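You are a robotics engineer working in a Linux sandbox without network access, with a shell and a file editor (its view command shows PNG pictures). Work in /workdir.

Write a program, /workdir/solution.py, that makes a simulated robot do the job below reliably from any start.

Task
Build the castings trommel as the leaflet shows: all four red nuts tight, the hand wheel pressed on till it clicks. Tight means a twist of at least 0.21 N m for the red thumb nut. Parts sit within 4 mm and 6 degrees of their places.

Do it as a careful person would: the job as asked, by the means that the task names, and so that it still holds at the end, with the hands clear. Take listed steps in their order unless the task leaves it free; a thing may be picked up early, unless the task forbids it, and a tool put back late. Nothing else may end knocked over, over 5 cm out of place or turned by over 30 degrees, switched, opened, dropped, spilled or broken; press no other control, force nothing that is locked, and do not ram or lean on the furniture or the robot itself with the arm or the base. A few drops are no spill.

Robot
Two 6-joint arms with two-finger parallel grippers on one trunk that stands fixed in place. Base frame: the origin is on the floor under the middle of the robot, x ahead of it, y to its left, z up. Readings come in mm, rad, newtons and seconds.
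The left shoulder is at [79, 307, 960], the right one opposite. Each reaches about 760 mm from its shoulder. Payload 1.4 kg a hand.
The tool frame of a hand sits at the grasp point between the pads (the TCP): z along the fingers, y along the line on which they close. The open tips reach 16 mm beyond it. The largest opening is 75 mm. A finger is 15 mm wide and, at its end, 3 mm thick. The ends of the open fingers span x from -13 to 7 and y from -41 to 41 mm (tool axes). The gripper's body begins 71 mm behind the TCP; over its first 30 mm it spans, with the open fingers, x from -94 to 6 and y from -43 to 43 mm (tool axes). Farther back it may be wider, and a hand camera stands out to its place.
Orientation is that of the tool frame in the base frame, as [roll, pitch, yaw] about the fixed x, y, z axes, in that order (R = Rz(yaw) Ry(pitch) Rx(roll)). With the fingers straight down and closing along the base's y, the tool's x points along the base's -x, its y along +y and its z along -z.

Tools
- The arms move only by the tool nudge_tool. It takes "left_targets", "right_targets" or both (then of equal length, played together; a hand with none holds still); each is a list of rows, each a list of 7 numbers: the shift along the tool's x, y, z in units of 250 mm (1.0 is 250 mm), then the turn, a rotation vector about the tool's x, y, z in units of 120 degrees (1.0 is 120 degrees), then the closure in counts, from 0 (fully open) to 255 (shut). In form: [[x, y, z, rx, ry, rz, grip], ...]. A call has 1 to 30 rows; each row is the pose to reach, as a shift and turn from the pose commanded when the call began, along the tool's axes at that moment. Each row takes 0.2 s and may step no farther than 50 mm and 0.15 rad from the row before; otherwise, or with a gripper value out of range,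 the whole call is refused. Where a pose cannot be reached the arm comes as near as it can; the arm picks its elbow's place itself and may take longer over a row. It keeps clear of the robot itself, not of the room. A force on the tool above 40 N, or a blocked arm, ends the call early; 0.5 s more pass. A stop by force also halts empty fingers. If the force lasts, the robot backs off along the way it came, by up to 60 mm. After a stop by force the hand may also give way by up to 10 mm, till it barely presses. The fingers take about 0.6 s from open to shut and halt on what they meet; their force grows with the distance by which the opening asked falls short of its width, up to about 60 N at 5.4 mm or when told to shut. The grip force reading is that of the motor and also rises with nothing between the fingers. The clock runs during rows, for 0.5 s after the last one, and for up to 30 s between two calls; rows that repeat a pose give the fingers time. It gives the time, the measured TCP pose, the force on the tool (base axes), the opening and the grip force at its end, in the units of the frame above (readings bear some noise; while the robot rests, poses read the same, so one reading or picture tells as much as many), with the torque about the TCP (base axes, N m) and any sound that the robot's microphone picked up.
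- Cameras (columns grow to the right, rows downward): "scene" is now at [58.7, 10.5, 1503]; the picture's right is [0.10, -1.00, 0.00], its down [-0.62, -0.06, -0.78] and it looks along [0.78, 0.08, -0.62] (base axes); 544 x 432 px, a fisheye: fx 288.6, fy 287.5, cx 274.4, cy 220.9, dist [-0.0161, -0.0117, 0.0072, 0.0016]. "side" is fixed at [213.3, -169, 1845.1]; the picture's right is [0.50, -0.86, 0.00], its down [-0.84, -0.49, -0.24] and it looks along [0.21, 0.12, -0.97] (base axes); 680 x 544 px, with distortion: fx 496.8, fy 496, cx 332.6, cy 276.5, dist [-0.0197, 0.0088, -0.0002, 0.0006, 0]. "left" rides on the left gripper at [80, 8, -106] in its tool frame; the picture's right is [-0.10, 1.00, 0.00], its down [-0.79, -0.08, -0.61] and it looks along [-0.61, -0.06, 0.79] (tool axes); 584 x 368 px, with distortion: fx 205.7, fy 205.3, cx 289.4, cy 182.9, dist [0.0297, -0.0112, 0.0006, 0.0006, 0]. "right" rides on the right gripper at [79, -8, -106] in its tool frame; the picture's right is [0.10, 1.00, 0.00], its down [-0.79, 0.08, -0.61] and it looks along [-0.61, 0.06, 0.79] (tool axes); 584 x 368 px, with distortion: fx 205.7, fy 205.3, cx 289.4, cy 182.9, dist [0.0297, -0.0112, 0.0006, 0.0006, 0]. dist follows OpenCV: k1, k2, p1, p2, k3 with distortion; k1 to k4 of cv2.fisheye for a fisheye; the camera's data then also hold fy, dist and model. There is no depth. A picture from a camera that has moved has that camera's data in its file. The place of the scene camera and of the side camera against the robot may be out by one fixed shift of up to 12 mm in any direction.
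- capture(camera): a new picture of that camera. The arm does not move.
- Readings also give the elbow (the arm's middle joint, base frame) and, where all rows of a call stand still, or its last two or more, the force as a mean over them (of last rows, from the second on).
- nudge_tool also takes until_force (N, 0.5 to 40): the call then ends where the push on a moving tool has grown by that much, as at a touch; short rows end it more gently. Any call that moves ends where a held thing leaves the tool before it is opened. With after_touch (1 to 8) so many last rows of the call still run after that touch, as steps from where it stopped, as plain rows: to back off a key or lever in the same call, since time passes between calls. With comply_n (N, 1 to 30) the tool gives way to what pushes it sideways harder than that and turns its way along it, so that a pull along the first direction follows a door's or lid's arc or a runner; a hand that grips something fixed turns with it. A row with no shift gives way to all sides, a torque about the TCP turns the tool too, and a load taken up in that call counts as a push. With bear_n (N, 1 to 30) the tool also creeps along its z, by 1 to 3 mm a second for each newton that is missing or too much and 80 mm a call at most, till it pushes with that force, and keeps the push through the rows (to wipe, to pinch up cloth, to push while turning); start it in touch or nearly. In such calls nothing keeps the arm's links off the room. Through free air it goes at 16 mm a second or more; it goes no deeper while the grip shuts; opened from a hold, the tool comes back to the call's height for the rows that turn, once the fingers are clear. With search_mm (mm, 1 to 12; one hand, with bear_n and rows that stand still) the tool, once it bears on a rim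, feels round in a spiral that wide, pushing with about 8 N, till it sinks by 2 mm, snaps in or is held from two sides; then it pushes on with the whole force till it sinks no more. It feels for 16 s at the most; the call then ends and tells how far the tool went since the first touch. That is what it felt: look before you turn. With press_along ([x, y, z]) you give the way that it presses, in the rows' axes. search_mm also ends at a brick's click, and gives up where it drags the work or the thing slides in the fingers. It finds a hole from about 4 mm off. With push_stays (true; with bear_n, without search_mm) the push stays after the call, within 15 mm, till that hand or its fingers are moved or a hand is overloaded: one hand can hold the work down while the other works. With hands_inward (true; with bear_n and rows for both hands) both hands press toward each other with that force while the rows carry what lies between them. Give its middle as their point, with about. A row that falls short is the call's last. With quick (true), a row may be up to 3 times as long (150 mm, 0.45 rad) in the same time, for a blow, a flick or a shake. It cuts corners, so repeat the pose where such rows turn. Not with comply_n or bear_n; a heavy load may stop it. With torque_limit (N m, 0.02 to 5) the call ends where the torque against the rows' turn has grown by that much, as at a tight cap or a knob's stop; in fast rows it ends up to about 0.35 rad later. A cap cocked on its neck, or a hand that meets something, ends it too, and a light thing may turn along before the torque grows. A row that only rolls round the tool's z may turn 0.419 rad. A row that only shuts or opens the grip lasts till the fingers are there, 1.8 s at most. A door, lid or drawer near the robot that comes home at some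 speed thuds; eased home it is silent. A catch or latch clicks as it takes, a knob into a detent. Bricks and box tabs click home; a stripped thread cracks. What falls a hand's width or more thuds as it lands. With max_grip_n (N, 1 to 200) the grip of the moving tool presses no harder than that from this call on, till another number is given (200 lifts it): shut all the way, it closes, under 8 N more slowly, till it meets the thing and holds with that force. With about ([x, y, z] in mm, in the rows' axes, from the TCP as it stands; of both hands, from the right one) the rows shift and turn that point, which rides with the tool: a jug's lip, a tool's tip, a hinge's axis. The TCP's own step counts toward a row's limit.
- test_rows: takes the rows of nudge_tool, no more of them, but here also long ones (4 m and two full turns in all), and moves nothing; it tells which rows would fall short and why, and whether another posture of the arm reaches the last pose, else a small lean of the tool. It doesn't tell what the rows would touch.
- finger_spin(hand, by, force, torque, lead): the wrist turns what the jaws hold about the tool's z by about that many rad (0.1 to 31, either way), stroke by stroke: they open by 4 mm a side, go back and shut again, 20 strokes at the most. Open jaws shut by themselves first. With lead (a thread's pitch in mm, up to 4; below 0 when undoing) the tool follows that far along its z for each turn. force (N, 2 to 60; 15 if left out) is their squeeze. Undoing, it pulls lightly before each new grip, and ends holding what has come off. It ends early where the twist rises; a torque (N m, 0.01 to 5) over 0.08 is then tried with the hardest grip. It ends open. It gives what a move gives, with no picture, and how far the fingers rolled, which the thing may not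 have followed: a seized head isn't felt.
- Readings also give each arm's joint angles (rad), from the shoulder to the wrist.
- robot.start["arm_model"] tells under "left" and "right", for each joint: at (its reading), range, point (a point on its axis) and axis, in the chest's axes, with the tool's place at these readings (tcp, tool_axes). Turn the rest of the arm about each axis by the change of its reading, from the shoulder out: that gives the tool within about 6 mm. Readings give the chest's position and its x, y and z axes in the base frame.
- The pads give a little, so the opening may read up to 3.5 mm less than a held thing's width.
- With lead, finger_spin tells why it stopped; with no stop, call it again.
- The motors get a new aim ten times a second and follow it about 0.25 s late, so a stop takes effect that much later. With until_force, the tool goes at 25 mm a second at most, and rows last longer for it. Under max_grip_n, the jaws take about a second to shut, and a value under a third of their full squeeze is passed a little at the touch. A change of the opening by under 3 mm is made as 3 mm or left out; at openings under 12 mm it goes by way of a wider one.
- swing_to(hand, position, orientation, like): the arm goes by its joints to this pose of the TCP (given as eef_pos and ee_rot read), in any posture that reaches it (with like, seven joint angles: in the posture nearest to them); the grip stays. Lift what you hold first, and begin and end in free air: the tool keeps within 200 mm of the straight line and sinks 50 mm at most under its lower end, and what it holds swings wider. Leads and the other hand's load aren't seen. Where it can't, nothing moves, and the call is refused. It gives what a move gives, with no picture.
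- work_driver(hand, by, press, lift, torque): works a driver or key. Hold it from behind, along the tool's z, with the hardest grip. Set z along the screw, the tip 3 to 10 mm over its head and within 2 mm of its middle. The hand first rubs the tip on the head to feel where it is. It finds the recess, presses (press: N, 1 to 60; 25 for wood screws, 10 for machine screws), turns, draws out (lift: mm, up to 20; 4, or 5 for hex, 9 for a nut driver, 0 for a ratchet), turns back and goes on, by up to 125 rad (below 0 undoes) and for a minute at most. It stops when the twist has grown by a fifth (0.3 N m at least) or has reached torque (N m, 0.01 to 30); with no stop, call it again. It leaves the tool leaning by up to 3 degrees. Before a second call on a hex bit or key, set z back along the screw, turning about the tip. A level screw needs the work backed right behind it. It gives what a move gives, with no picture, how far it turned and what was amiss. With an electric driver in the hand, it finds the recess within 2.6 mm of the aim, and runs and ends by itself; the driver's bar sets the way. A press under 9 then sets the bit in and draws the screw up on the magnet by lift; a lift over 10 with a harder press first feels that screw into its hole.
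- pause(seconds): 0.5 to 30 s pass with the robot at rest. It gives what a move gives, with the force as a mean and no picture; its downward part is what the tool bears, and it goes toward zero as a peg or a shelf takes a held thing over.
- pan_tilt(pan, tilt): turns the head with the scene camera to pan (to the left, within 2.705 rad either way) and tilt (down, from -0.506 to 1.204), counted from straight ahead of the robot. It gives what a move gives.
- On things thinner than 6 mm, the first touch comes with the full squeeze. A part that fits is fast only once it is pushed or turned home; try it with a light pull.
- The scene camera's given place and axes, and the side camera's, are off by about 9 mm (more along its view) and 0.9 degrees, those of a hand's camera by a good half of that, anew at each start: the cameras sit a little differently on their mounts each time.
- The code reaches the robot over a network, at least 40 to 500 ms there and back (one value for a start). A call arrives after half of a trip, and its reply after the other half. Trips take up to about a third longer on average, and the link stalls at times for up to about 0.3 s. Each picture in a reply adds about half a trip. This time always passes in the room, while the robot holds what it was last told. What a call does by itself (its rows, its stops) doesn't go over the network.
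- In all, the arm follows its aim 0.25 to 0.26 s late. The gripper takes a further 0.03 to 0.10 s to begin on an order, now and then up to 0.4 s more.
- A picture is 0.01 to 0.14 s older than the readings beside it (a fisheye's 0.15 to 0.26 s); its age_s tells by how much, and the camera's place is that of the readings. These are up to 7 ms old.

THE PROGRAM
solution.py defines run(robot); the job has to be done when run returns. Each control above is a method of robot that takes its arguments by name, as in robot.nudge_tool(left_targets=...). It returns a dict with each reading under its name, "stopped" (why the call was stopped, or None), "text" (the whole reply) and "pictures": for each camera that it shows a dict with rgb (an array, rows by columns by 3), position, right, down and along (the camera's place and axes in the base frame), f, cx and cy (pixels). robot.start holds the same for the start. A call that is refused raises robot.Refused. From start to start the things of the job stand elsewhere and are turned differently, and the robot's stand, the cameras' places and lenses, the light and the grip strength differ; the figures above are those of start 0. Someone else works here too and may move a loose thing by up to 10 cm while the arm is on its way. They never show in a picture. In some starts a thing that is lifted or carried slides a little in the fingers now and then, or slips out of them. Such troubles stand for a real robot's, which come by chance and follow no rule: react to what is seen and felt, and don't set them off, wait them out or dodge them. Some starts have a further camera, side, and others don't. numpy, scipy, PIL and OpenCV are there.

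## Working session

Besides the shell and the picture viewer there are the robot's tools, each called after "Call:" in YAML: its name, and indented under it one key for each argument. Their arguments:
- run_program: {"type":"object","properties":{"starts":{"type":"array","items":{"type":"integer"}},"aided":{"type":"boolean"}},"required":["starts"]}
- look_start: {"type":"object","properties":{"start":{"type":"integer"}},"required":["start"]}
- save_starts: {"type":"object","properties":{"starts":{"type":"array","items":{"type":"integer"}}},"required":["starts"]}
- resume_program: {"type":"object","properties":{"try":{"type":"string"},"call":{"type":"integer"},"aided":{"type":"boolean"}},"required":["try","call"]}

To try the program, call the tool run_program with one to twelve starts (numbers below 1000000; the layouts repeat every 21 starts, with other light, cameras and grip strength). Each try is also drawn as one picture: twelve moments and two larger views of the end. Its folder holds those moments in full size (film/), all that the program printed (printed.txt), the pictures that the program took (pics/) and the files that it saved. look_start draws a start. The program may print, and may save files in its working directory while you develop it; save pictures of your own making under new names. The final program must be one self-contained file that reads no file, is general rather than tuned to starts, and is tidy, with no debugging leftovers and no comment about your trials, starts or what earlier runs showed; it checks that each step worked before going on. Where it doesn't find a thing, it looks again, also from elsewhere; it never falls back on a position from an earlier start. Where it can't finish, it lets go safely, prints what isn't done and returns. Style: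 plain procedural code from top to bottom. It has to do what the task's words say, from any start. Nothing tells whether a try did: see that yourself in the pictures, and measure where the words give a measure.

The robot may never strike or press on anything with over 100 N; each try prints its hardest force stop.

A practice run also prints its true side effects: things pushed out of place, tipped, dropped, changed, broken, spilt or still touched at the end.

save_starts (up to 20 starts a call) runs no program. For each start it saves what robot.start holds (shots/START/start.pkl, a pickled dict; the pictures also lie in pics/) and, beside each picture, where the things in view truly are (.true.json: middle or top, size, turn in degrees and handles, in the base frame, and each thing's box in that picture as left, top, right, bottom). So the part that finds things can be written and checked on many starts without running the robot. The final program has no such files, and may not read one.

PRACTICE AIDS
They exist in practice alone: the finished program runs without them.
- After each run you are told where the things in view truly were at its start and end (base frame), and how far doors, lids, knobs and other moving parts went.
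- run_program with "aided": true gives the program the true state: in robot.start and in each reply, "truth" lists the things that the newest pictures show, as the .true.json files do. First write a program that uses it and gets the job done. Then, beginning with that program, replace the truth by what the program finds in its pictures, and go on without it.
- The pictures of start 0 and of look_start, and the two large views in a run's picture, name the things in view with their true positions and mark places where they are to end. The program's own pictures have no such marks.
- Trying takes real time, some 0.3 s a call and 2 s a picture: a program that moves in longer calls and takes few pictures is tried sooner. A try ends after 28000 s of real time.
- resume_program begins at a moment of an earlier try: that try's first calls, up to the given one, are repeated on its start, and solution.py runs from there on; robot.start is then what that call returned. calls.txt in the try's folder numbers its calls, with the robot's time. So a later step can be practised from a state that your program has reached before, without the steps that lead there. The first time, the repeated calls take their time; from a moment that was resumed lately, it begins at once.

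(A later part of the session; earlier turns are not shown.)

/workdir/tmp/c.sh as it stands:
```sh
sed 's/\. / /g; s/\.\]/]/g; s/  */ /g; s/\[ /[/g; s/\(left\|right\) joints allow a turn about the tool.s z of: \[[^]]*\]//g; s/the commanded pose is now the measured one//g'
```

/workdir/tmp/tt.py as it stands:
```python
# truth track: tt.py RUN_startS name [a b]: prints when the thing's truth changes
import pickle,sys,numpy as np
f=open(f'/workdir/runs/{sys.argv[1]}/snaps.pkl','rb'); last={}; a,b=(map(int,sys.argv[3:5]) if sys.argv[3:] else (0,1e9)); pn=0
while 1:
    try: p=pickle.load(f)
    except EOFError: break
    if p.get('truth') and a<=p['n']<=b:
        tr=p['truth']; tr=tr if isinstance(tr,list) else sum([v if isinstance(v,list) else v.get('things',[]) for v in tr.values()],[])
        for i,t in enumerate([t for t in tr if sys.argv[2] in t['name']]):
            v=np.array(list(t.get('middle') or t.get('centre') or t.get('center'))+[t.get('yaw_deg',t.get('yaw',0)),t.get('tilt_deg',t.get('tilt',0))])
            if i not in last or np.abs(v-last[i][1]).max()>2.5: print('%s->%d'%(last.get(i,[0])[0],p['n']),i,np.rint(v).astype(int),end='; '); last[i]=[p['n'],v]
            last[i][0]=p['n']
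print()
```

```bash
cd /workdir && cat src/h_plan.py; cat tmp/ed.py tmp/fv.py
```

```text
# ---------------------------------------------------------------- choosing grasps

DOWN, ACROSS = ry(PI), rz(PI / 2) @ ry(PI)
TILTS = np.arange(-30, 61, 10)
ROUND, PANS = ('nut', 'roller', 'post', 'drum', 'wheel'), ('black_pan', 'orange_pan', 'white_pan')


def spins(count):
    return rz(np.arange(count) * 2 * PI / count)


def pinches(frames, width, depth, tilts=TILTS, flips=(0, PI), gap=7.0, cost=0.0, most=16.0, aside=0.0):
    """Grasps that close along each frame's y and come along its z, tilted about y, with the tips at most depth beyond it."""
    return [dict(G=F @ rz(flip) @ ry(-a) @ at(aside, 0, reach - 16), width=width, gap=min(gap, (75 - width) / 2),
                 cost=cost + 0.5 * (a - 0.25) ** 2)
            for F in frames for flip in flips for a in np.multiply(tilts, DEG)
            for reach in [np.clip((depth - 7.5 * abs(np.sin(a)) - aside * np.sin(a)) / max(np.cos(a), 0.1), 2, most)]]


def pan_grasps(half):
    return (pinches([at(0, y, 27) @ ACROSS for y in (-8, 0, 8)], 2 * half, 9, flips=[0])
            + pinches([at(half - 0.9, y, 27) @ ACROSS for y in (-8, 0, 8)], 1.8, 11, cost=0.3)
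            + pinches([at(x, 54.1, 27) @ DOWN for x in (-5, 0, 5)], 1.8, 11, cost=0.3)
            + pinches([at(x * half, 54.1, 27) @ DOWN for x in (-0.4, 0, 0.4)], 1.8, 7, (-50, -40, 35), cost=3)
            + pinches([at(half, 0, 16) @ ry(-PI / 2) @ rz(PI / 2)], 32, 12, (0, 20, 40), cost=3))


NUT_GRASPS = pinches([at(0, 0, 11.5) @ ACROSS], 27.6, 7, np.arange(-10, 56, 5), flips=[0], gap=6)
RING_GRASPS = pinches([at(51, 0, 90) @ ry(-PI / 2) @ rz(PI / 2)], 10, 3.5, np.arange(-20, 21, 10), gap=9)
GRASPS = dict(
    stand=pinches([at(0, 0, 10) @ ACROSS], 30, 4, flips=[0])
    + pinches([at(0, 42, 34) @ ACROSS], 30, 13, cost=3)
    + pinches([at(x, 42, 42) @ DOWN for x in (-8, 8)], 22, 14, np.arange(-40, 71, 10), cost=3.5, most=12),
    nut=NUT_GRASPS + pinches(at(0, 0, 11) @ spins(24)[:4] @ DOWN, 29, 9.5, np.arange(45, 136, 15), flips=[0], cost=3, most=7)
    + pinches([at(0, 0, 8) @ ry(PI / 2) @ rz(PI / 2)], 16, 5, (-30, 0), cost=4),
    roller=pinches([at(-15) @ ry(PI / 2) @ rz(PI / 2)], 18, 6.3, flips=[0], gap=6)
    + pinches([DOWN], 36, 16, np.arange(-30, 76, 15), flips=[0], cost=4, most=8),
    post=pinches([at(0, 0, 82) @ DOWN], 18, 20, np.arange(-20, 91, 10), flips=[0], most=12, aside=3)
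    + pinches([at(0, 0, z) @ ry(PI / 2) for z in (60, 80)], 18, 6.5, np.arange(-45, 31, 15), cost=2),
    black_pan=pan_grasps(30), orange_pan=pan_grasps(30), white_pan=pan_grasps(20.5),
    brush=pinches([at(x, 9, 13) @ DOWN for x in (-3, 0, 3)], 22, 6.5)
    + pinches([at(x, y, 8) @ ACROSS for x in (-42.3, 42.3) for y in (-10, -13)], 63.4, 5.5, cost=1.5)
    + pinches([at(0, 4, 8) @ rx(-PI / 2)], 16, 8, np.arange(-20, 61, 20), cost=4),
    drum=RING_GRASPS + pinches([at(0, 0, 188) @ DOWN], 24, 6, flips=[0], gap=9),
    hopper=pinches([at(-8, 0, 112) @ DOWN], 56, 30, np.arange(-90, 91, 15), most=12, gap=9)
    + pinches([at(0, 0, 91) @ rz(a) @ at(24) @ DOWN for a in (PI / 2, -PI / 2)], 60, 30, np.arange(-135, 136, 15), most=12, cost=1.5)
    + pinches([at(-4, 0, z) @ rz(a) @ DOWN for a in (0, PI / 2) for z in (20, 45)], 18, 30, np.arange(-150, 151, 15), most=8, cost=2)
    + pinches(at(-4, 0, 12) @ spins(4) @ DOWN, 18, 30, np.arange(115, 136, 4), flips=[0], most=5, cost=4),
    wheel=pinches([at(0, 0, 20) @ DOWN], 54.4, 12, np.arange(-30, 56, 5), flips=[0], gap=8, most=12))


ALIKE = dict(stand=spins(2), nut=spins(6), roller=np.r_[spins(36), spins(36) @ rx(PI)], drum=spins(36), wheel=spins(24),
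             post=np.r_[spins(24), spins(24) @ at(z=94) @ rx(PI)],
             black_pan=spins(2), orange_pan=spins(2), white_pan=spins(2), brush=spins(1), hopper=spins(1))


def way_back(tools, length=45.0):
    """The way by which open fingers leave a grasp: up and back, square to the line on which they close."""
    way, closing = Z - tools[..., :3, 2], tools[..., :3, 1]
    return length * unit(way - (way * closing).sum(-1, keepdims=True) * closing)


def strain(hand, tools):
    """A cost for each tool pose that grows near the joints' limits, and is endless beyond them."""
    room = joint_room(joints_for(hand, tools))
    return np.where(room > 0.04, 40 * np.maximum(0.3 - room, 0) ** 2, np.inf)


def tool_costs(hand, tools, openings, lift, things, limit=400):
    """A cost for each tool pose from its reach and its room, there, on the way back and when lifted."""
    shape, tools = tools.shape[:-2], tools.reshape(-1, 4, 4)
    openings, back = np.broadcast_to(openings, shape).ravel(), way_back(tools)
    stations = np.array([shifted(tools, by + 0 * back) for by in (0, 0.3 * back, back, 0.5 * lift, lift)])
    costs = strain(hand, stations[::2]).max(0)
    costs[np.argsort(costs)[limit:]] = np.inf
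    for k, station in enumerate(stations):
        alive = np.flatnonzero(costs < np.inf)
        if len(alive):
            gap = clearance(hand, joints_for(hand, station[alive]), openings[alive], things[:len(things) - (k > 2)], alone=True)
            costs[alive] += np.where(gap > 0.3, 0.06 * np.maximum((5, 6, 12, 6, 8)[k] - gap, 0) ** 2 / (1 + k), np.inf)
    return costs.reshape(shape)


def opening_for(grasp, slant):
    return min(grasp['width'] + 2 * grasp['gap'] + 20 * abs(slant), 75)


def pick_costs(hand, thing, T, grasps, slant=0.0):
    """Costs and tool poses for taking the thing at T: rows for its like turns, columns for the grasps."""
    tools = T @ ALIKE[thing['kind']][:, None] @ np.array([g['G'] for g in grasps]) @ at(z=9) @ rx(slant) @ at(z=-9)
    openings = [opening_for(g, slant) for g in grasps]
    costs = tool_costs(hand, tools, openings, 35 * Z, obstacles(thing) + [dict(shape=thing['shape'], T=T)])
    return costs + [g['cost'] for g in grasps] + 12 * abs(slant), tools


def place_costs(hand, thing, goals, lift, grasps):
    """Costs for setting the thing down from goal + lift: rows for the goals, which look alike, columns for the grasps."""
    tools = goals[:, None] @ np.array([g['G'] for g in grasps])
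    overhang = norm((tools[..., :3, 3] - apply(goals, thing['shape']['centre'])[:, None])[..., :2])
    return tool_costs(hand, tools, [g['width'] + 4 for g in grasps], lift, obstacles(thing) + [ROOM]) + np.where(overhang > 85, np.inf, 0)


def best_picks(hand, thing, slants):
    """For each grasp the cost and the tool pose of its best way to take the thing where it is."""
    options = [pick_costs(hand, thing, thing['T'], GRASPS[thing['kind']], slant) for slant in slants]
    costs, tools = (np.concatenate(part) for part in zip(*options))
    return costs.min(0), tools[costs.argmin(0), np.arange(costs.shape[1])]


def loose_parts():
    return [thing for thing in known() if thing['kind'] in GRASPS and not thing['on']]


def under_bed(points, margin):
    """Which points lie where the bed is or is going to pass."""
    beds = np.array([the('bed')['T'], *WORLD['sweep']])
    return np.any([(np.abs(apply(T, points)[..., :2]) < np.add((152, 92), margin)).all(-1) for T in inv(beds)], 0)


def rests_for(thing):
    """The ways to set the thing down: upright and, if it is not upright now, lying much as it does or leaning."""
    kind, T = thing['kind'], thing['T']
    if thing['hand']:
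        rests = (np.array(OTHER_RESTS[kind])[:, None] @ ALIKE[kind]).reshape(-1, 4, 4)
        T = rests[(rests[:, 2, :3] @ T[2, :3]).argmax()]
    if kind == 'roller':
        return [pose(T), rx(PI / 2)]
    return [np.eye(4)] if thing['T'][2, 2] > 0.9 else [np.eye(4), pose(T), LEANING.get(kind, np.eye(4))]


def free_spots(thing, rests, count):
    """Poses in which the thing could rest free on level ground in one of these ways. The roomiest come first."""
    skin, front = skin_of(thing), table_front()
    rests = np.array([at(*-apply(R, thing['shape']['centre'])[:2], -apply(R, thing['shape']['points'])[:, 2].min()) @ R for R in rests])
    x, y, yaw = RANDOM.uniform((front + 20, -500, -PI), (600, 600, PI), (count, 3)).T
    spots = at(x, y, ground_under(np.c_[x, y, 0 * x + TABLE])) @ rz(yaw) @ rests[np.arange(count) % len(rests)]
    points = apply(spots, skin[::3])
    level = np.ptp(ground_under(points + 5 * unit(points - points.mean(1, keepdims=True))), axis=1) == 0
    level &= (points[..., 0].min(1) > front + 10) & ~under_bed(points, 15).any(1)
    spots, points = spots[level], points[level]
    points[..., 2] = np.maximum(points[..., 2], ground_under(points) + 9)
    parts = [other for other in obstacles(thing)[:-1] if other['kind'] not in LANDMARKS + ('table',)]
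    order = np.argsort(-gaps(points, 0.0, parts, 25.0).min(1), kind='stable')
    return spots[order][gaps(points[order], 0.0, obstacles(thing)).min(1) > 8]


def stopover(thing, picks, places):
    """The best (cost, hand, grasp number, spot) for setting the thing down where a hand can take it on to its place."""
    kind, spots = thing['kind'], free_spots(thing, rests_for(thing), 2000)[:400]
    grasps, turns = GRASPS[kind], ALIKE[kind][::max(len(ALIKE[kind]) // 12, 1)]
    legs = [[(hand, k, costs[k]) for hand, costs in zip(WORLD['hands'], leg) for k in [np.argsort(costs)[:min(14, (costs < np.inf).sum())]]
             if len(k)] for leg in (picks, places)]
    if not (legs[0] and legs[1] and len(spots)):
        return np.inf, None, None, None
    rough = sum(np.min([(strain(hand, spots[:, None, None] @ turns[:, None] @ np.array([grasps[i]['G'] for i in k])) + costs).min((1, 2))
                        for hand, k, costs in leg], 0) for leg in legs)
    best = (np.inf, None, None, None)
    for n in np.argsort(rough)[:25]:
        if rough[n] < best[0] - 0.5:
            first, second = (min(((pick_costs(hand, thing, spots[n], [grasps[i] for i in k])[0].min(0) + costs, hand, k)
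                                  for hand, k, costs in leg), key=lambda option: option[0].min()) for leg in legs)
            option = (first[0].min() + second[0].min(), first[1], first[2][first[0].argmin()], spots[n])
            best = min(best, option, key=lambda option: option[0])
    return best


def handiest_spot(hand, thing, G, width):
    """A free spot within easy reach where the hand can set the thing down that it holds in this grasp, if need be just as it is turned."""
    for rests in (rests_for(thing), [pose(thing['T'])]):
        spots = free_spots(thing, rests, 6000)
        costs = place_costs(hand, thing, at(z=1) @ spots, 31 * Z, [dict(G=G, width=width + 8)])[:, 0] + 2 * norm(spots[:, :3, 2] - Z)
        costs += np.abs(norm(spots[:, :2, 3] - hand['shoulder'][:2]) - 390) / 150 + np.linspace(0, 1.4, len(spots)) ** 2
        if costs.min(initial=np.inf) < np.inf:
            return spots[costs.argmin()]
    raise RuntimeError('there is no free spot for the ' + thing['kind'])


def plan_transfer(thing, places):
    """Which hand takes the thing and how, and where it first sets it down if no grasp serves at both ends. None if it cannot be taken."""
    grasps, hands = GRASPS[thing['kind']], WORLD['hands']
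    for slants in [[0]] + [[0, 0.2, -0.2, 0.4, -0.4]] * (thing['kind'] not in ROUND):
        picks, tools = (np.array(part) for part in zip(*[best_picks(hand, thing, slants) for hand in hands]))
        h, k = np.unravel_index((picks + np.minimum(places, 30)).argmin(), picks.shape)
        best = (picks[h, k] + places[h, k], hands[h], k, None)
        if best[0] < 4:
            break
    if picks.min() == np.inf:
        return None
    if best[0] > 6:
        cost, *rest = stopover(thing, picks, places)
        best = min(best, (cost + 4, *rest), key=lambda option: option[0])
    cost, hand, k, spot = best
    note('plan ' + thing['kind'], hand=hand['name'], cost=cost, k=k, spot=spot is not None)
    tool, like = inv(thing['T']) @ tools[int(hand is hands[1]), k], ALIKE[thing['kind']] @ grasps[k]['G']
    G = like[(like[:, :3, :3] * tool[:3, :3]).sum((1, 2)).argmax()]
    return dict(grasps[k], hand=hand, tool=tool, G=G, opening=opening_for(grasps[k], angle(G[:3, 1], tool[:3, 1])),
                spot=spot if cost < np.inf else handiest_spot(hand, thing, G, grasps[k]['width']))


def blocker_of(thing):
    """The loose part that keeps both hands from the thing."""
    for other in sorted(loose_parts(), key=lambda other: norm(centre_of(other) - centre_of(thing)))[1:7]:
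        other['found'] = False
        freed = any(best_picks(hand, thing, [0])[0].min() < np.inf for hand in WORLD['hands'])
        other['found'] = True
        if freed:
            return other
    thing['found'] = False
    raise RuntimeError('no hand can take the ' + thing['kind'])

def sub(f,a,b,n=1):
    f=__import__('glob').glob('/workdir/src/%s_*.py'%f)[0] if len(f)==1 else f
    s=open(f).read(); assert a in s,(f,a); open(f,'w').write(s.replace(a,b) if n==0 else s.replace(a,b,n))
def cut(f,a,b,new):
    f=__import__('glob').glob('/workdir/src/%s_*.py'%f)[0] if len(f)==1 else f
    s=open(f).read(); i=s.index(a); j=s.index(b,i+1) if b else len(s); open(f,'w').write(s[:i]+new+s[j:])
exec(open('/workdir/tmp/calls.py').read())
np.set_printoptions(precision=1,suppress=True,linewidth=200)
def restore(run,n):
    """WORLD as after picture n, with the views since the last scene picture"""
    d='/workdir/runs/'+run; load_cp(d,n); f=open(d+'/snaps.pkl','rb'); P=[]
    while 1:
        try: p=pickle.load(f)
        except EOFError: break
        if p['n']>n: break
        if 'png' in p: P=[p] if p['name']=='scene' else P+[p]
    WORLD['head']=[b for b in WORLD['blocks'] if b.get('name')=='scene'][0]
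    for p in P:
        for h,(T,w,q,e) in zip(WORLD['hands'],p['hands']): h.update(q=q,width=w,errors=e,holds=None)
        refresh()
        cam=WORLD['head'] if p['name']=='scene' else WORLD['hands'][p['name']=='right']['camera']; cam['T']=p['cam']
        keep_view(dict(make_view(dict(p['pic'],rgb=cv2.imdecode(p['png'],1))),camera=cam,T=p['cam']))
    return P
```

```bash
cd /workdir && cat tmp/l.sh; sh tmp/l.sh 015 1073 360 382; echo; sh tmp/l.sh 015 1073 545 615
```

```text
# l.sh RUN START a b [width] [filter]
awk -v a=$3 -v b=$4 '$1>=a && $1<=b' /workdir/runs/$1_start$2/log.txt | grep -av "${6:-tall\|watch\|f=$}" | sh /workdir/tmp/c.sh | sed 's/text=.*heard/heard/; s/text=.*//' | cut -c1-${5:-130}
 360 811 hang by=[-2.1 2.9 0 ] turn=0.50
 361 814 at grasp miss=[0.3 -0.7 -0.3]
 362 815 shut width=2.00 due=1.80
 363 817 lifted short=-3.68
 363 817 route short=1.00 top=976.69
 365 822 .pic c=right f=bed:0.59(1.6) black:0.46(1.6)
 366 825 hang by=[0.5 -2.5 -0.6] turn=0.28
 367 825 hover off=[2.8 0.7 5.3] attempt=0
 367 825 .pic c=right f=bed:0.57(0.4)
 368 829 peck off=[1.4 0.1 -2.6]
 369 830 down off=[-0.6 -1.2 3.3]
 370 835 shaken off=[-2.7 4.3 3 ]
 371 840 shaken off=[-2.5 3.3 1.8]
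 374 844 misfit black_pan found=True shift=[-4.5 4.4 2.5] turn=3.39
 374 844 .pic c=right f=bed:0.60(0.6) black:0.47(2.6)
 376 849 misfit black_pan found=True shift=[-3.3 2.4 2.8] turn=5.82
 376 849 .pic c=right f=bed:0.52(2.7) black:0.49(2.5)
 378 855 misfit black_pan found=True shift=[-4.2 4.4 3.2] turn=1.64
 378 855 ERROR e=the black_pan does not sit in its place
 378 855 .pic c=right f=bed:0.63(1.4) black:0.41(2.3)
 380 860 .pic c=scene f=bed:0.54(1.0) left_:0.54(3.1) right:0.50(0.6)
 381 860 plan black_pan hand=left cost=0.30 k=104 spot=False

 545 1197 hang by=[3 -0.7 8.2] turn=0.25
 546 1200 at grasp miss=[0 -0.1 0.6]
 547 1201 shut width=63.60 due=63.40
 548 1203 lifted short=4.52
 548 1203 route short=0.22 top=944.71
 550 1206 route short=1.00 top=941.73
 550 1206 .pic c=right f=bed:0.70(0.8) brush:0.53(1.0)
 552 1210 .pic c=right f=bed:0.55(0.8) brush:0.47(0.6)
 553 1212 hang by=[-3.9 0.6 -8.4] turn=0.70
 554 1212 hover off=[-0.6 -4 -2.8] attempt=0
 554 1212 .pic c=right f=bed:0.79(0.3)
 555 1216 peck off=[0.4 -0.7 -2.5]
 556 1223 rub off=[1.9 -3.9 -11 ]
 557 1224 down off=[2.1 -2 16.3]
 558 1229 shaken off=[1.3 -0.5 14.7]
 559 1234 shaken off=[1.3 -0 13.3]
 560 1238 shaken off=[1.1 -0.5 10.8]
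 563 1242 misfit brush found=True shift=[0 0.8 4.3] turn=6.88
 563 1242 .pic c=right f=bed:0.36(0.4) brush:0.34(7.0)
 565 1248 misfit brush found=True shift=[3.9 -0.2 2.4] turn=3.04
 565 1248 .pic c=right f=bed:0.67(2.3) brush:0.55(4.6)
 567 1254 misfit brush found=True shift=[0.5 1.7 3.2] turn=11.00
 567 1254 ERROR e=the brush does not sit in its place
 567 1254 .pic c=right f=bed:0.43(0.9) brush:0.44(4.1)
 572 1262 .pic c=scene f=bed:0.47(0.2) left_:0.53(0.7) right:0.54(0.7)
 573 1262 plan brush hand=left cost=0.43 k=47 spot=False
 575 1267 .pic c=left f=bed:0.76(1.7) brush:0.60(4.2)
 576 1270 hang by=[1.2 -1.8 -1.5] turn=0.55
 577 1273 at grasp miss=[-0.6 0.5 -1.9]
 578 1274 shut width=20.60 due=22
 579 1276 lifted short=-7.56
 579 1276 route short=-0.87 top=925.82
 581 1278 .pic c=left f=bed:0.70(0.3) brush:0.64(3.1)
 582 1280 hang by=[-0.6 2 -1.1] turn=0.65
 583 1280 hover off=[-2.1 -0.6 5.5] attempt=0
 583 1280 .pic c=left f=bed:0.68(0.9)
 584 1284 peck off=[-2.4 -1.1 -9.1]
 585 1286 down off=[-0.2 -0.7 1.2]
 588 1290 misfit brush found=True shift=[-1.4 -0.2 3.5] turn=2.60
 588 1290 .pic c=left f=bed:0.69(1.7) brush:0.66(3.5)
 590 1295 misfit brush found=True shift=[1.3 0.1 2 ] turn=6.86
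 590 1295 .pic c=left f=bed:0.61(2.1) brush:0.44(3.5)
 592 1299 misfit brush found=True shift=[-1.7 -1.3 2.6] turn=1.53
 592 1299 ERROR e=the brush does not sit in its place
 592 1299 .pic c=left f=bed:0.53(1.1) brush:0.56(3.7)
 598 1308 .pic c=scene f=bed:0.48(1.1) left_:0.53(0.6) right:0.55(1.0)
 599 1308 plan brush hand=left cost=0.18 k=47 spot=False
 601 1314 .pic c=left f=bed:0.68(1.5) brush:0.72(2.2)
 602 1316 hang by=[0.7 -2 2.7] turn=0.51
 603 1319 at grasp miss=[-0.7 0.2 -1.1]
 604 1320 shut width=20.80 due=22
 605 1322 lifted short=-2.56
 605 1322 route short=1.00 top=926.08
 607 1324 .pic c=left f=bed:0.63(0.6) brush:0.65(1.5)
 608 1327 hang by=[-0.7 1.5 -2.6] turn=0.94
 609 1327 hover off=[-1.7 -0.9 3.8] attempt=0
 609 1327 .pic c=left f=bed:0.72(0.2)
 610 1330 peck off=[-1.9 -1.6 -9.1]
 611 1332 down off=[-2.6 -0.4 0.4]
 614 1336 misfit brush found=True shift=[-5.8 0.4 3.7] turn=1.53
 614 1336 .pic c=left f=bed:0.67(2.2) brush:0.64(5.8)
```

```bash
cd /workdir && sh tmp/l.sh 015 1076 88 108; echo; sh tmp/l.sh 015 1076 383 402; echo; sh tmp/l.sh 015 1077 120 138; echo;  sh tmp/l.sh 015 1080 800 819; echo; sh tmp/l.sh 015 1089 52 66
```

```text
 89 194 .pic c=left f=left_:0.60(0.5) stand:0.63(1.8)
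 90 196 hang by=[7.5 2.6 4.5] turn=0.53
 91 199 at grasp miss=[1.5 0.7 -0.5]
 92 200 shut width=28.90 due=30
 93 202 lifted short=2.30
 93 202 route short=1.00 top=988.67
 95 208 .pic c=left f=bed:0.60(2.2) stand:0.64(0.5)
 96 211 hang by=[-7.3 -0.8 -5.4] turn=1.01
 97 211 hover off=[-0.2 -6.9 0.3] attempt=0
 97 211 .pic c=left f=bed:0.59(1.5)
 98 215 peck off=[-1 -2 -6.6]
 99 216 down off=[-1.2 0.6 5 ]
 100 219 !! nudge_tool stopped=stopped in row 11 (left hand): the force on the tool passed its limit at 40 N (the readings are fro
 101 220 shaken off=[0.1 0 2.2]
 102 225 shaken off=[-0.3 -0.3 1 ]
 105 229 misfit stand found=True shift=[0.6 0.7 0.6] turn=0.33
 105 229 .pic c=left f=bed:0.60(1.0) stand:0.71(1.4)
 105 229 == stand True real=386 cpu=39
 106 229 plan nut hand=right cost=1.29 k=10 spot=False

 383 870 .pic c=right f=bed:0.55(0.6) black:0.53(2.0)
 384 873 hang by=[2 -1.4 -5 ] turn=1.05
 385 873 hover off=[2.1 1.9 0.7] attempt=0
 385 873 .pic c=right f=bed:0.50(0.5)
 386 877 peck off=[-0.1 -0.9 -1.4]
 387 883 rub off=[-0.4 -2.3 -2.1]
 388 886 hang by=[-0.6 -0.6 -1.3] turn=1.01
 389 886 hover off=[1.1 -1 4.2] attempt=1
 389 886 .pic c=right f=bed:0.54(0.6)
 390 890 peck off=[0.4 -0.3 -2.3]
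 391 896 rub off=[-1.5 -0.1 -2.6]
 392 897 down off=[-0.5 -2.4 3 ]
 393 902 shaken off=[-1 -1.8 1.9]
 394 907 shaken off=[-0.7 -0.6 2.2]
 397 910 misfit black_pan found=True shift=[-2.5 -0.5 2.7] turn=3.73
 397 910 .pic c=right f=bed:0.60(0.8) black:0.51(2.3)
 399 916 misfit black_pan found=True shift=[-4.2 -1.6 1 ] turn=5.54
 399 916 .pic c=right f=bed:0.68(2.6) black:0.50(3.0)
 401 922 misfit black_pan found=True shift=[-3.1 -0.3 2.1] turn=4.62
 401 922 ERROR e=the black_pan does not sit in its place
 401 922 .pic c=right f=bed:0.58(0.7) black:0.44(2.1)

 120 251 at grasp miss=[0.8 1 0.8]
 121 252 shut width=29.00 due=30
 122 254 lifted short=-0.79
 122 254 route short=1.00 top=898.55
 124 259 .pic c=left f=bed:0.61(1.5) stand:0.62(0.1)
 125 262 hang by=[-0.4 0 -3.4] turn=0.52
 126 262 hover off=[-0.3 -0.6 2.5] attempt=0
 126 262 .pic c=left f=bed:0.62(0.2)
 127 266 peck off=[-1.4 -1.9 -10.6]
 128 268 down off=[-1.8 0.8 1.9]
 129 272 shaken off=[-0.7 -0.2 2 ]
 130 277 shaken off=[-0.9 -1.3 1.4]
 133 280 misfit stand found=True shift=[-1.7 0.4 2.5] turn=7.11
 133 280 .pic c=left f=bed:0.61(0.8) stand:0.43(2.3)
 135 285 misfit stand found=True shift=[-3.8 0.4 3.1] turn=9.64
 135 285 .pic c=left f=bed:0.64(3.8) stand:0.72(2.5)
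 137 290 misfit stand found=True shift=[-3.3 0.2 2.5] turn=9.81
 137 290 ERROR e=the stand does not sit in its place
 137 290 .pic c=left f=bed:0.65(0.5) stand:0.74(0.9)

 800 1734 .pic c=left f=bed:0.74(1.0) hoppe:0.37(3.3)
 801 1737 hang by=[-3.6 -1.3 -0.5] turn=1.02
 802 1737 hover off=[0.5 -7.7 2.8] attempt=0
 802 1737 .pic c=left f=bed:0.69(1.5) hoppe:0.45(0.1)
 803 1740 peck off=[-0.9 -3.9 -4.7]
 804 1742 down off=[0.3 -3.8 18.3]
 805 1746 shaken off=[0.5 -3.7 17.8]
 806 1751 shaken off=[0.7 -2.7 18.1]
 807 1756 shaken off=[1.4 -1.9 17.2]
 810 1759 .pic c=left f=bed:0.74(1.6) hoppe:0.22(3.0)
 812 1763 .pic c=left f=bed:0.38(1.4) hoppe:0.16(5.9)
 815 1772 .pic c=right f=bed:0.54(0.6) hoppe:0.25(5.0)
 818 1782 ERROR e=the hopper does not sit in its place
 818 1782 .pic c=left f=bed:0.39(1.7) hoppe:0.25(5.5)

 52 129 drag now=[501.8 127.8 -128.4] pull=14.96 F=[15.1 15.2] z=[-0.7 3.3] w=[7.4 7.2]
 53 131 drag now=[499.7 129.8 -124 ] pull=15.59 F=[15.7 15.9] z=[-1.1 3.1] w=[7.4 7 ]
 54 133 !! nudge_tool stopped=stopped in row 3 (right hand): the arm was blocked;  
 54 133 drag now=[496.4 130.9 -121.5] pull=16.40 F=[16.1 16.5] z=[0.1 0.3] w=[7.4 7.2]
 55 137 !! nudge_tool stopped=stopped in row 13 (right hand): the held thing left the tool;  
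 55 137 drag now=[542.6 106.3 -79.9] pull=10.88 F=[16.7 17.2] z=[0.6 73 ] w=[7.4 0 ]
 56 137 .pic c=left f=bed:0.19(8.3)
 57 137 .pic c=right f=bed:0.16(21.5)
 61 147 dragged bed=[542.6 106.3 -79.9] end=[506.3 121 -90 ]
 61 147 drag option cost=0.04 gap=64.98 tilts=[30 40]
 63 152 ERROR e=the bed is not where it was
 63 152 .pic c=right f=bed+:0.20(23.7) bed:0.18(16.0) bed:0.25(18.5)
 66 162 .pic c=scene f=bed:0.16(13.1)
```

```bash
cd /workdir && export OMP_NUM_THREADS=1; python3 tmp/tt.py 015_start1073 brush 540 700 | tail -12; python3 tmp/tt.py 015_start1073 post 500 700 | tail -5; sh tmp/l.sh 015 1073 614 620; grep -a "misfit brush" runs/01[345]_start*/log.txt | sed 's/runs.//; s/.log.txt//; s/misfit brush found=//' | sh tmp/c.sh | awk '{print}' | cut -c1-90 | tail -50
```

```text
0->541 0 [488 112 801   2   0]; 0->541 1 [489  23 801   1   0]; 0->541 2 [ 656 -249  757  -90    0]; 544->550 2 [480  67 905 -89   1]; 550->552 2 [481  70 909 -90  17]; 552->554 2 [478  69 886 -90  17]; 554->563 2 [481  69 856 -89   0]; 575->581 2 [482  68 906 -89   1]; 581->583 2 [480  69 892 -89   0]; 583->588 2 [480  67 856 -89   0]; 601->607 2 [481  69 905 -89   2]; 607->609 2 [480  69 890 -89   1]; 609->614 2 [480  69 856 -89   0]; 
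0->503 0 [ 510 -127  796  -90    0]; 0->503 1 [ 510 -177  796  -90    0]; 506->512 0 [492 114 945   1   0]; 512->514 0 [487 115 931   1   0]; 516->522 0 [488 112 801   2   0]; 525->531 1 [491  21 950   0   0]; 531->533 1 [489  24 928   0   1]; 535->541 1 [489  23 801   1   0]; 
 614 1336 misfit brush found=True shift=[-5.8 0.4 3.7] turn=1.53
 614 1336 .pic c=left f=bed:0.67(2.2) brush:0.64(5.8)
 616 1340 misfit brush found=True shift=[-1.5 1.5 3.1] turn=10.34
 616 1340 .pic c=left f=bed:0.59(0.6) brush:0.45(4.6)
 618 1344 misfit brush found=True shift=[-2.7 0.7 0.2] turn=0.63
 618 1344 .pic c=left f=bed:0.50(1.1) brush:0.49(3.7)
 618 1344 == brush True real=2253 cpu=105
 619 1344 plan nut hand=right cost=0.61 k=12 spot=False
013_start117: 79 184 True shift=[0.1 0.1 1 ] turn=2.00
014_start1053: 659 1530 True shift=[0.4 0.5 3.4] turn=6.71
014_start1053: 661 1536 True shift=[3.4 0.4 2.6] turn=3.76
014_start1053: 666 1549 True shift=[-0.3 0.1 1.9] turn=0.88
014_start1054: 465 1152 True shift=[-0.2 0.7 6.3] turn=0.68
014_start1054: 467 1158 True shift=[-1.1 1.3 2.1] turn=2.51
014_start1057: 528 1395 True shift=[1.6 0.2 0.8] turn=1.63
014_start1060: 545 1250 True shift=[0.9 0 6.7] turn=0.61
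014_start1060: 547 1254 True shift=[-2.3 0.8 1.7] turn=0.99
014_start1061: 462 1190 True shift=[-1.9 -0.5 0.7] turn=2.37
014_start1063: 575 1370 True shift=[-0.3 2.3 2.8] turn=5.91
014_start1063: 577 1374 True shift=[0.6 0.5 1.4] turn=2.52
014_start1069: 462 1126 True shift=[0.6 1.3 1.4] turn=3.26
014_start1070: 533 1340 True shift=[1 0.9 1 ] turn=2.26
015_start1072: 594 1369 True shift=[1.4 0.2 1.7] turn=2.33
015_start1073: 563 1242 True shift=[0 0.8 4.3] turn=6.88
015_start1073: 565 1248 True shift=[3.9 -0.2 2.4] turn=3.04
015_start1073: 567 1254 True shift=[0.5 1.7 3.2] turn=11.00
015_start1073: 588 1290 True shift=[-1.4 -0.2 3.5] turn=2.60
015_start1073: 590 1295 True shift=[1.3 0.1 2 ] turn=6.86
015_start1073: 592 1299 True shift=[-1.7 -1.3 2.6] turn=1.53
015_start1073: 614 1336 True shift=[-5.8 0.4 3.7] turn=1.53
015_start1073: 616 1340 True shift=[-1.5 1.5 3.1] turn=10.34
015_start1073: 618 1344 True shift=[-2.7 0.7 0.2] turn=0.63
015_start1076: 550 1245 True shift=[-1.4 -0.1 2 ] turn=2.52
015_start1077: 541 1155 True shift=[0.5 -0.2 1.7] turn=0.93
015_start1080: 634 1346 True shift=[2.1 1.2 1.5] turn=2.34
015_start1083: 435 1041 True shift=[1 -0 1] turn=1.84
015_start1086: 651 1486 True shift=[0.3 3.2 4.9] turn=3.50
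015_start1086: 653 1490 True shift=[1.7 0.2 2.3] turn=0.49
015_start1087: 566 1240 True shift=[-2 -0.6 0.8] turn=3.23
015_start1088: 632 1396 True shift=[-0.4 -1.1 1.3] turn=3.56
015_start1089: 536 1335 True shift=[-0.5 0.6 1.7] turn=0.71
```

```bash
cd /workdir && export OMP_NUM_THREADS=1; cat zoom.py; python3 zoom.py 015_1073:588:brush 015_1073:590:brush 015_1073:614:brush 015_1073:616:brush 014_1054:465:brush 014_1060:545:brush
```

```text
# zoom.py RUN_startS:n:kind[:half] ... -> tmp/v.png : crops centred on the (held or nearest) thing, with overlays of it and the bed
exec(open('/workdir/snap.py').read().split("if __name__")[0])
ims=[]; cache={}
for a in sys.argv[1:]:
    run,n,kind,*h=a.split(':'); h=int(h[0]) if h else 50; run=run.replace('_','_start')
    if run not in cache: cache={run:{p['n']:p for p in snaps(run) if 'png' in p}}
    p=cache[run][int(n)]; v=snap_view(p); th,parts=snap_things(p); ks=kind.split(',')
    c=[t for t in th if t['kind']==ks[0]]
    if c: t=min(c,key=lambda t:(not t['held'],norm(centre_of(t)-v['T'][:3,3]))); u,w=pixels(v,centre_of(t)[None])[0]
    else: t=dict(th[0],T=at(0,0,-9000),shape=SHAPES['nut']); u,w=pixels(v,np.array([[float(x) for x in ks[:3]]]))[0]
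    H,W=v['rgb'].shape[:2]
    u=int(np.clip(u,h,W-h)); w=int(np.clip(w,h,H-h))
    ims.append(label(cv2.resize(overlay(v,[t]+[x for x in th if x['kind'] in ks[1:]],th+parts,170/h,(u-h,w-h,u+h,w+h)),(340,340)),n))
save('/workdir/tmp/v.png',grid(ims,4))
```

View /workdir/tmp/v.png

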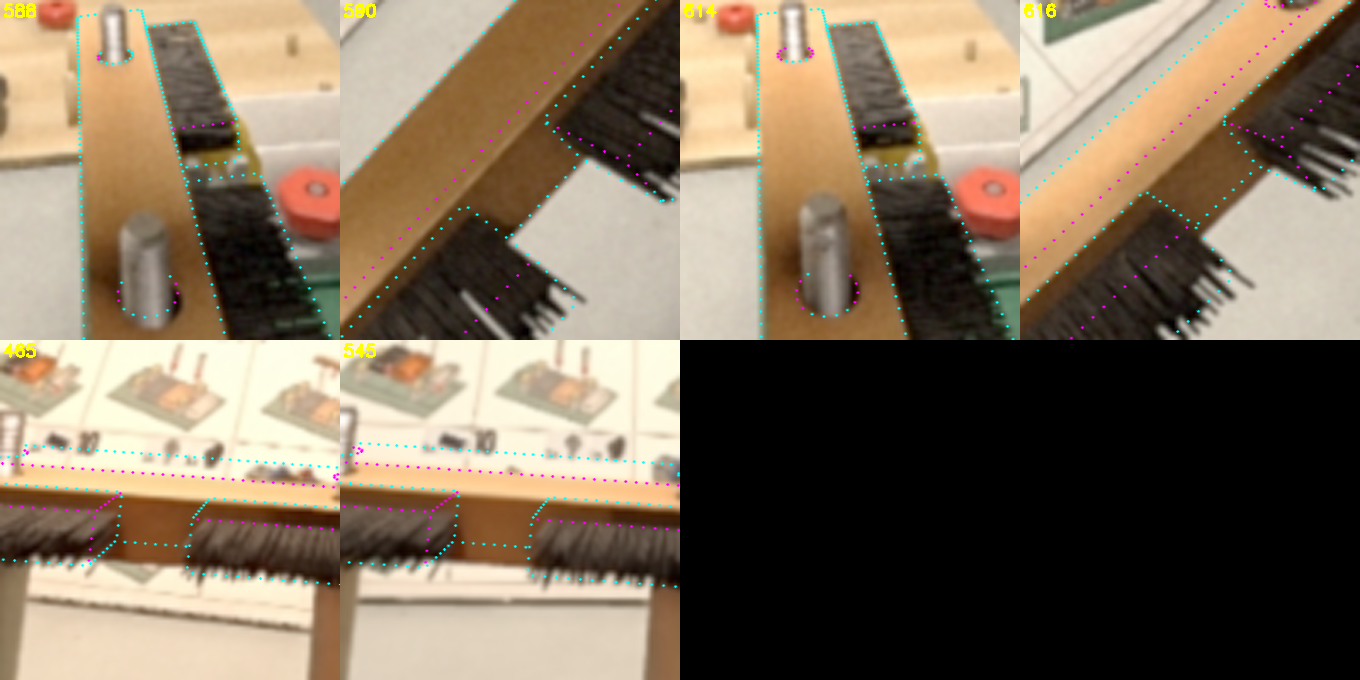

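```bash
cd /workdir && export OMP_NUM_THREADS=1; cat tmp/es.py; python3 tmp/es.py nut 9 014 015 | cut -c1-220
```

```text
# entry statistics: es.py KIND ENTRY RUN...
import re,glob,sys
K,E=sys.argv[1],float(sys.argv[2])
for d in sum([sorted(glob.glob('/workdir/runs/%s*'%r)) for r in sys.argv[3:]],[]):
    on=False;s='';out=[]
    for l in open(d+'/log.txt'):
        m=re.search(r'(\d+) +\d+ plan (\w+) hand=(\w)\w+ cost=\S+ k=(\d+)',l)
        if m:
            if on and 'p' in s: out.append(s)
            on=K in m[2]; s=m[1]+':'
        if on:
            m=re.search(r'(peck|rub|down|shaken) off=\[(.*)\]',l)
            if m: v=[float(x) for x in m[2].split()]; s+='%s%.1f'%(m[1][0],v[2]+E*(m[1] in('peck','rub')))
            m=re.search(r'misfit.*shift=\[(.*)\] turn=(.*)',l)
            if m: s+=' M%.1f/%.0f'%(float(m[1].split()[2]),float(m[2]))
            if 'ERROR' in l: s+=' ERR'
    if on and 'p' in s: out.append(s)
    print(d[-4:],' | '.join(out))
1050 107:p1.6d0.3 M1.0/1 | 162:p-0.6d0.0 M-13.9/6 M-15.2/7 ERR | 225:p8.0r8.3p2.6d0.2 M0.5/0
1053 57:p2.5d0.5 M1.5/0 | 136:p8.7r9.0p3.3d0.1 M1.2/0 | 667:p8.7r1.2d1.4 M1.9/0 | 718:p-0.4d0.3 M1.1/1
1054 111:p6.1r1.4d0.2 M1.3/1 | 201:p1.5d0.5 M0.4/1 | 468:p0.6d1.1 M1.0/1 | 530:p7.2r7.9p0.0d0.7 M0.9/0
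1056 140:p9.4r1.1d1.2 M1.8/0 | 224:p8.1r1.2d-0.4 M0.8/0
1057 162:p9.1r1.3d0.5 M1.2/0 | 255:p0.4d0.9 M0.8/1 | 529:p8.8r8.7p3.2d-0.6 M1.0/0 | 599:p0.4d0.4 M0.3/0
1060 160:p8.7r0.1d1.2 M0.9/0 | 258:p8.5r2.8d0.3 M0.5/0 | 548:p9.3r1.9d1.0 M1.6/0 | 605:p9.2r9.9p0.7d0.9 M0.9/0
1061 102:p1.9d-0.4 M0.6/1 | 186:p3.2d-0.7 M0.1/0 | 463:p0.6d1.7s0.1 M0.2/0 | 528:p0.4d1.4 M1.1/0
1063 144:p4.7d0.2 M1.1/1 | 202:p3.4d0.1 M0.8/0 | 578:p9.0r2.0d1.5s0.0 M1.9/1 | 630:p1.0d1.1 M1.2/0
1065 162:p4.3d0.5 M1.1/0 | 260:p11.5r12.1p11.4r11.5p14.3r14.0p14.4r13.9p13.8r13.2p16.9r14.3p13.5r13.9p14.0r14.4p13.9r13.8p14.3r14.0p19.1r14.9 ERR ERR ERR ERR ERR ERR
1068 143:p9.0r4.7d0.2 M0.6/1 | 225:p0.5d0.4 M1.1/0 | 540:p23.0r24.9 ERR | 573:p18.9r20.0p19.4r19.7p18.6r19.5p18.4r19.0p15.1r18.4p12.7r18.1p11.4r13.0p10.5r11.4p10.3r10.4p10.4r10.2p10.0r10.0 ERR | 692:p5.8r3.8d-0.3 M-4.7/5
1069 123:p2.6d-0.1 M0.8/0 | 206:p1.7d1.1 M1.4/0 | 463:p0.5d1.4 M1.8/0 | 509:p0.0d0.5 M1.2/0
1070 109:p5.1r0.7d1.0 M0.6/1 | 275:p0.9d1.3 M1.5/0 | 534:p0.2d0.9 M2.1/0 | 578:p10.0r9.3p1.2d1.5s1.0 M1.3/0
1072 168:p1.4d0.1 M0.4/1 | 252:p0.6d1.0 M1.5/0 | 595:p1.3d1.3 M1.7/0 | 650:p8.1r0.0d0.5 M0.5/1
1073 107:p8.8r4.1d0.6 M1.2/1 | 189:p8.5r1.3d0.7 M1.5/1 | 619:p0.8d0.7 M1.5/0 | 675:p-0.2d0.8 M1.0/0
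1076 106:p0.1d0.5 M1.3/0 | 221:p0.3d0.4 M1.4/1 | 551:p6.0r5.3p4.8d6.0s4.9s4.0s2.4 ERR | 596:p4.9d0.1 M2.6/5 M0.7/3 ERR ERR ERR | 710:p4.8d5.5s4.5s3.5s2.6 ERR | 747:p0.3d1.0 M1.1/0
1077 160:p0.3d0.9 M1.8/1 | 251:p2.9d0.6 M1.1/0 | 558:p0.2d0.9 M0.8/1 | 618:p0.8d0.6 M1.1/1
1079 154:p0.6d0.5 M1.4/0 | 237:p1.8d-0.3 M0.1/0
1080 181:p0.7d1.1 M1.2/1 | 264:p8.8r1.1d0.2 M1.2/0 | 635:p-0.2d0.4 M1.3/0 | 717:p0.9d0.7 M0.9/1
1083 62:p4.0d0.1 M0.7/1 | 143:p0.9d0.8 M1.0/0 | 436:p0.5d0.7 M1.5/1 | 489:p-0.4d0.1 M0.3/0
1085 195:p2.2d0.3 M1.6/1
1086 165:p1.3d0.8 M1.1/1 | 248:p10.6r10.3p10.3r10.3p12.7r12.6p12.2r12.5p11.9r12.1p12.3r12.0p14.7r14.6p7.8r8.0p7.7r7.9p10.5r10.5p7.6r7.3 ERR | 334:p9.0r4.8d0.3 M1.1/0 | 654:p1.2d1.3 M1.7/1 | 710:p1.5d1.6s0.7 M1.3/0
1087 160:p8.4r0.3d1.4 M1.5/1 | 263:p3.5d0.2 M1.2/1 | 567:p2.8d1.1 M1.3/0 | 621:p0.5d1.9s0.1 M1.0/1
1088 117:p0.5d0.8 M1.1/0 | 200:p8.2r0.7d0.6 M1.1/1 | 650:p8.4r9.2p2.1d1.1 M1.4/0 | 713:p8.2r1.2d1.0 M1.2/1
1089 167:p3.8d0.5 M1.4/1 | 252:p0.0d0.1 M0.8/0 | 537:p0.6d0.3 M1.6/0 | 609:p8.1r8.2p0.5d1.0 M1.2/1
```

```bash
cd /workdir && cat src/c_see.py | sed -n '/^def outline/,$p'
```

```text
def outline(view, thing, scene, most=400):
    """The thing's edge points that show in the view, their normals there and the step in colour due at each."""
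    shape, T, eye = thing['shape'], thing['T'], view['T'][:3, 3]
    to_eye = apply(inv(T), eye) - shape['points']
    front1, front2 = (to_eye * shape['n1']).sum(1) > 0, (to_eye * shape['n2']).sum(1) > 0
    index = np.flatnonzero(shape['sharp'] | (front1 != front2))
    index = index[in_picture(view, pixels(view, apply(T, shape['points'][index])))]
    index = np.sort(np.random.default_rng(0).permutation(index)[:2 * most])
    points, along = apply(T, shape['points'][index]), shape['along'][index] @ T[:3, :3].T
    distance, rays = norm(points - eye), unit(points - eye)
    across = np.cross(rays, along)
    length = norm(across)
    shown = (cast(scene, eye, rays)[0] > distance - 0.8) & (length > 0.2)
    index, points, along, distance, rays, across = (a[shown] for a in (index, points, along, distance, rays, unit(across)))
    uv = pixels(view, points)
    tangent = pixels(view, points + 0.1 * along) - uv
    normal = unit(tangent)[:, ::-1] * [1, -1]
    normal *= np.sign((normal * (pixels(view, points + 0.1 * across) - uv)).sum(1))[:, None]
    side = 1.3 * across / view['focal'][0]
    _, owner, paint = cast(scene, eye, np.r_[rays + side, rays - side])
    step = paint[:len(uv)] - paint[len(uv):]
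    step[:, 0] = np.sign(step[:, 0]) * np.clip(np.abs(step[:, 0]) - 0.55, 0, 0.6) * (norm(step[:, 1:]) < 0.6)
    step[norm(step) < 0.17] = 0
    masked = np.array([bool(t.get('mask')) and t is not thing for t in scene] + [False])[owner].reshape(2, -1).any(0)
    if thing.get('rim'):
        masked |= ~step.any(1) | (shape['points'][index, 2] < thing['rim'])
    weight = np.clip(10 * norm(tangent), 0.1, 1) * np.where(step.any(1), 1, 0.6)
    found = dict(index=index, points=points, uv=uv, normal=normal, step=step, weight=weight)
    return {key: value[~masked] for key, value in found.items()}


def edge_worth(seen, step):
    """From 0 to 1, how well a step in tones that is seen matches the step that is due."""
    size = np.sqrt(seen[..., 0] ** 2 + 1.5 * (seen[..., 1] ** 2 + seen[..., 2] ** 2))
    due = (step * step).sum(-1)
    match = np.clip(2.2 * (seen * step).sum(-1) / (due + 1e-6), 0, 1)
    return size ** 2 / (size ** 2 + 0.07 ** 2) * np.where(due > 0, 0.15 + 0.85 * match, 0.8)


def shifts(view, points, centre):
    """How each point moves in the picture with a small twist of its thing."""
    slope = np.stack([pixels(view, points + 0.05 * e) - pixels(view, points - 0.05 * e) for e in np.eye(3)], -1) * 10
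    return np.concatenate([slope, np.cross((points - centre)[:, None], slope)], -1)


def coarse_worth(view, uv, normal, step, blur):
    if blur not in view['slopes']:
        image = cv2.GaussianBlur(tones(view['rgb']), (0, 0), blur)
        view['slopes'][blur] = [cv2.Sobel(image, -1, a, 1 - a) * (blur + 0.5) / 4 for a in (1, 0)]
    du, dv = (sample(image, uv) for image in view['slopes'][blur])
    normal = normal.astype(np.float32)
    return edge_worth(du * normal[..., :1] + dv * normal[..., 1:], 1.4 * step.astype(np.float32))


def guesses(view, edge, centre, C, count):
    """Likely twists within the covariance C, by trying many and narrowing in on the best few."""
    rng = np.random.default_rng(0)
    some = rng.choice(len(edge['uv']), min(len(edge['uv']), 160), replace=False, p=edge['weight'] / edge['weight'].sum())
    points, normal, step = edge['points'][some], edge['normal'][some], edge['step'][some]
    J, root = shifts(view, points, centre), np.linalg.cholesky(C + 1e-12 * np.eye(6))
    moves = J.reshape(-1, 6) @ root / np.sqrt(len(some))
    gain, axes = np.linalg.eigh(moves.T @ moves)
    reach = np.sqrt(gain.sum())
    if reach < 2.0:
        return [np.zeros(6)]
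    tries = rng.normal(size=(int(np.clip(120 * reach, 300, 2000)), 6)) * 1.2
    for blur in (4.0, 2.5, 1.5, 1.0)[0 if reach > 14 else 1 if reach > 6 else 2:]:
        d = tries @ root.T
        moved = (points - centre) @ Rotation.from_rotvec(d[:, 3:]).as_matrix().transpose(0, 2, 1) + (centre + d[:, :3])[:, None]
        score = coarse_worth(view, pixels(view, moved), normal, step, blur).mean(1) - 0.003 * (tries ** 2).sum(1)
        best = []
        for _ in range(count + 3):
            best.append(tries[score.argmax()])
            score[((tries - best[-1]) @ axes) ** 2 @ gain < (1.5 * blur) ** 2] -= 1
        around = rng.normal(size=(70, 1, 6)) / np.sqrt(2 + gain / (0.5 * blur) ** 2) @ axes.T
        tries = np.r_[best, (around + best).reshape(-1, 6)]
    return list(np.array(best[:count]) @ root.T)


def edge_offsets(view, edge, reach):
    """Along each normal: the places of the picture's edges, and their worth."""
    s = np.arange(-reach - 1, reach + 1.1, 0.5)
    line = edge['uv'][:, None] + s[:, None] * edge['normal'][:, None]
    beside = edge['normal'][:, None, ::-1] * [1, -1]
    rgb = sum(sample(view['rgb'], line + k * beside) for k in (-1, 0, 1)) / 3
    tone, plain = tones(rgb), (rgb / 16) ** 1.6
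    worth = edge_worth(tone[:, 6:] - tone[:, :-6], edge['step'][:, None])
    size = norm(plain[:, 3:-1] - plain[:, 1:-3])
    before, here, after = size[:, :-2], size[:, 1:-1], size[:, 2:]
    peak = (here >= before) & (here > after)
    return s[3:-3] + np.clip(0.25 * (after - before) / (2 * here - before - after + 1e-6), -0.3, 0.3), worth * peak


def settle(view, group, scene, centre, C, d, most):
    """Moves the group from the twist d onto the nearest edges."""
    prior = np.linalg.inv(C + 1e-12 * np.eye(6))
    rest = [t for t in scene if not any(t is g for g in group)]
    for widths in ((2.2, 1.7, 1.3, 1.0), (1.1, 0.8, 0.6, 0.6, 0.6)):
        M = twist(d, centre)
        moved = [dict(t, T=M @ t['T']) for t in group]
        edge = joined([outline(view, t, rest + moved, most) for t in moved])
        if len(edge['uv']) < 8:
            return dict(d=d, centre=centre, info=np.zeros((6, 6)), pull=np.zeros(6), score=0.0, count=0.0, edge=None)
        J = (shifts(view, edge['points'], centre + d[:3]) * edge['normal'][..., None]).sum(1)
        places, worth = edge_offsets(view, edge, 3 * widths[0] // 1 + 1)
        d0 = d
        for width in widths:
            miss = places - (J @ (d - d0))[:, None]
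            w = worth * np.exp(-0.5 * (miss / width) ** 2)
            total = w.sum(1)
            miss = (w * miss).sum(1) / (total + 1e-9)
            weight = edge['weight'] * total / (total + 0.25) * np.minimum(1, 120 / edge['weight'].sum()) / max(width, 0.8) ** 2
            info = J.T @ (J * weight[:, None])
            pull = J.T @ (weight * miss) + info @ d
            d = np.linalg.solve(info + prior, pull)
    edge.update(miss=miss, fit=w.max(1), used=weight, J=J)
    return dict(d=d, centre=centre, info=info, pull=pull, edge=edge, count=edge['weight'].sum(),
                score=edge['fit'] @ edge['weight'] / (edge['weight'].sum() + 3))


def joined(edges):
    return dict({key: np.concatenate([e[key] for e in edges]) for key in edges[0]},
                member=np.concatenate([np.full(len(e['uv']), k) for k, e in enumerate(edges)]))


def match(view, group, scene, centre, C, count=3, most=400):
    """The twist about the centre, within the covariance C, that lays a rigid group of things best on the picture."""
    edge = joined([outline(view, t, scene, most) for t in group])
    starts = guesses(view, edge, centre, C, count) if len(edge['uv']) >= 8 else [np.zeros(6)]
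    fits = [settle(view, group, scene, centre, C, d, most) for d in starts]
    return max(fits, key=lambda f: f['score'] - 0.002 * f['d'] @ np.linalg.solve(C + 1e-12 * np.eye(6), f['d']))
```

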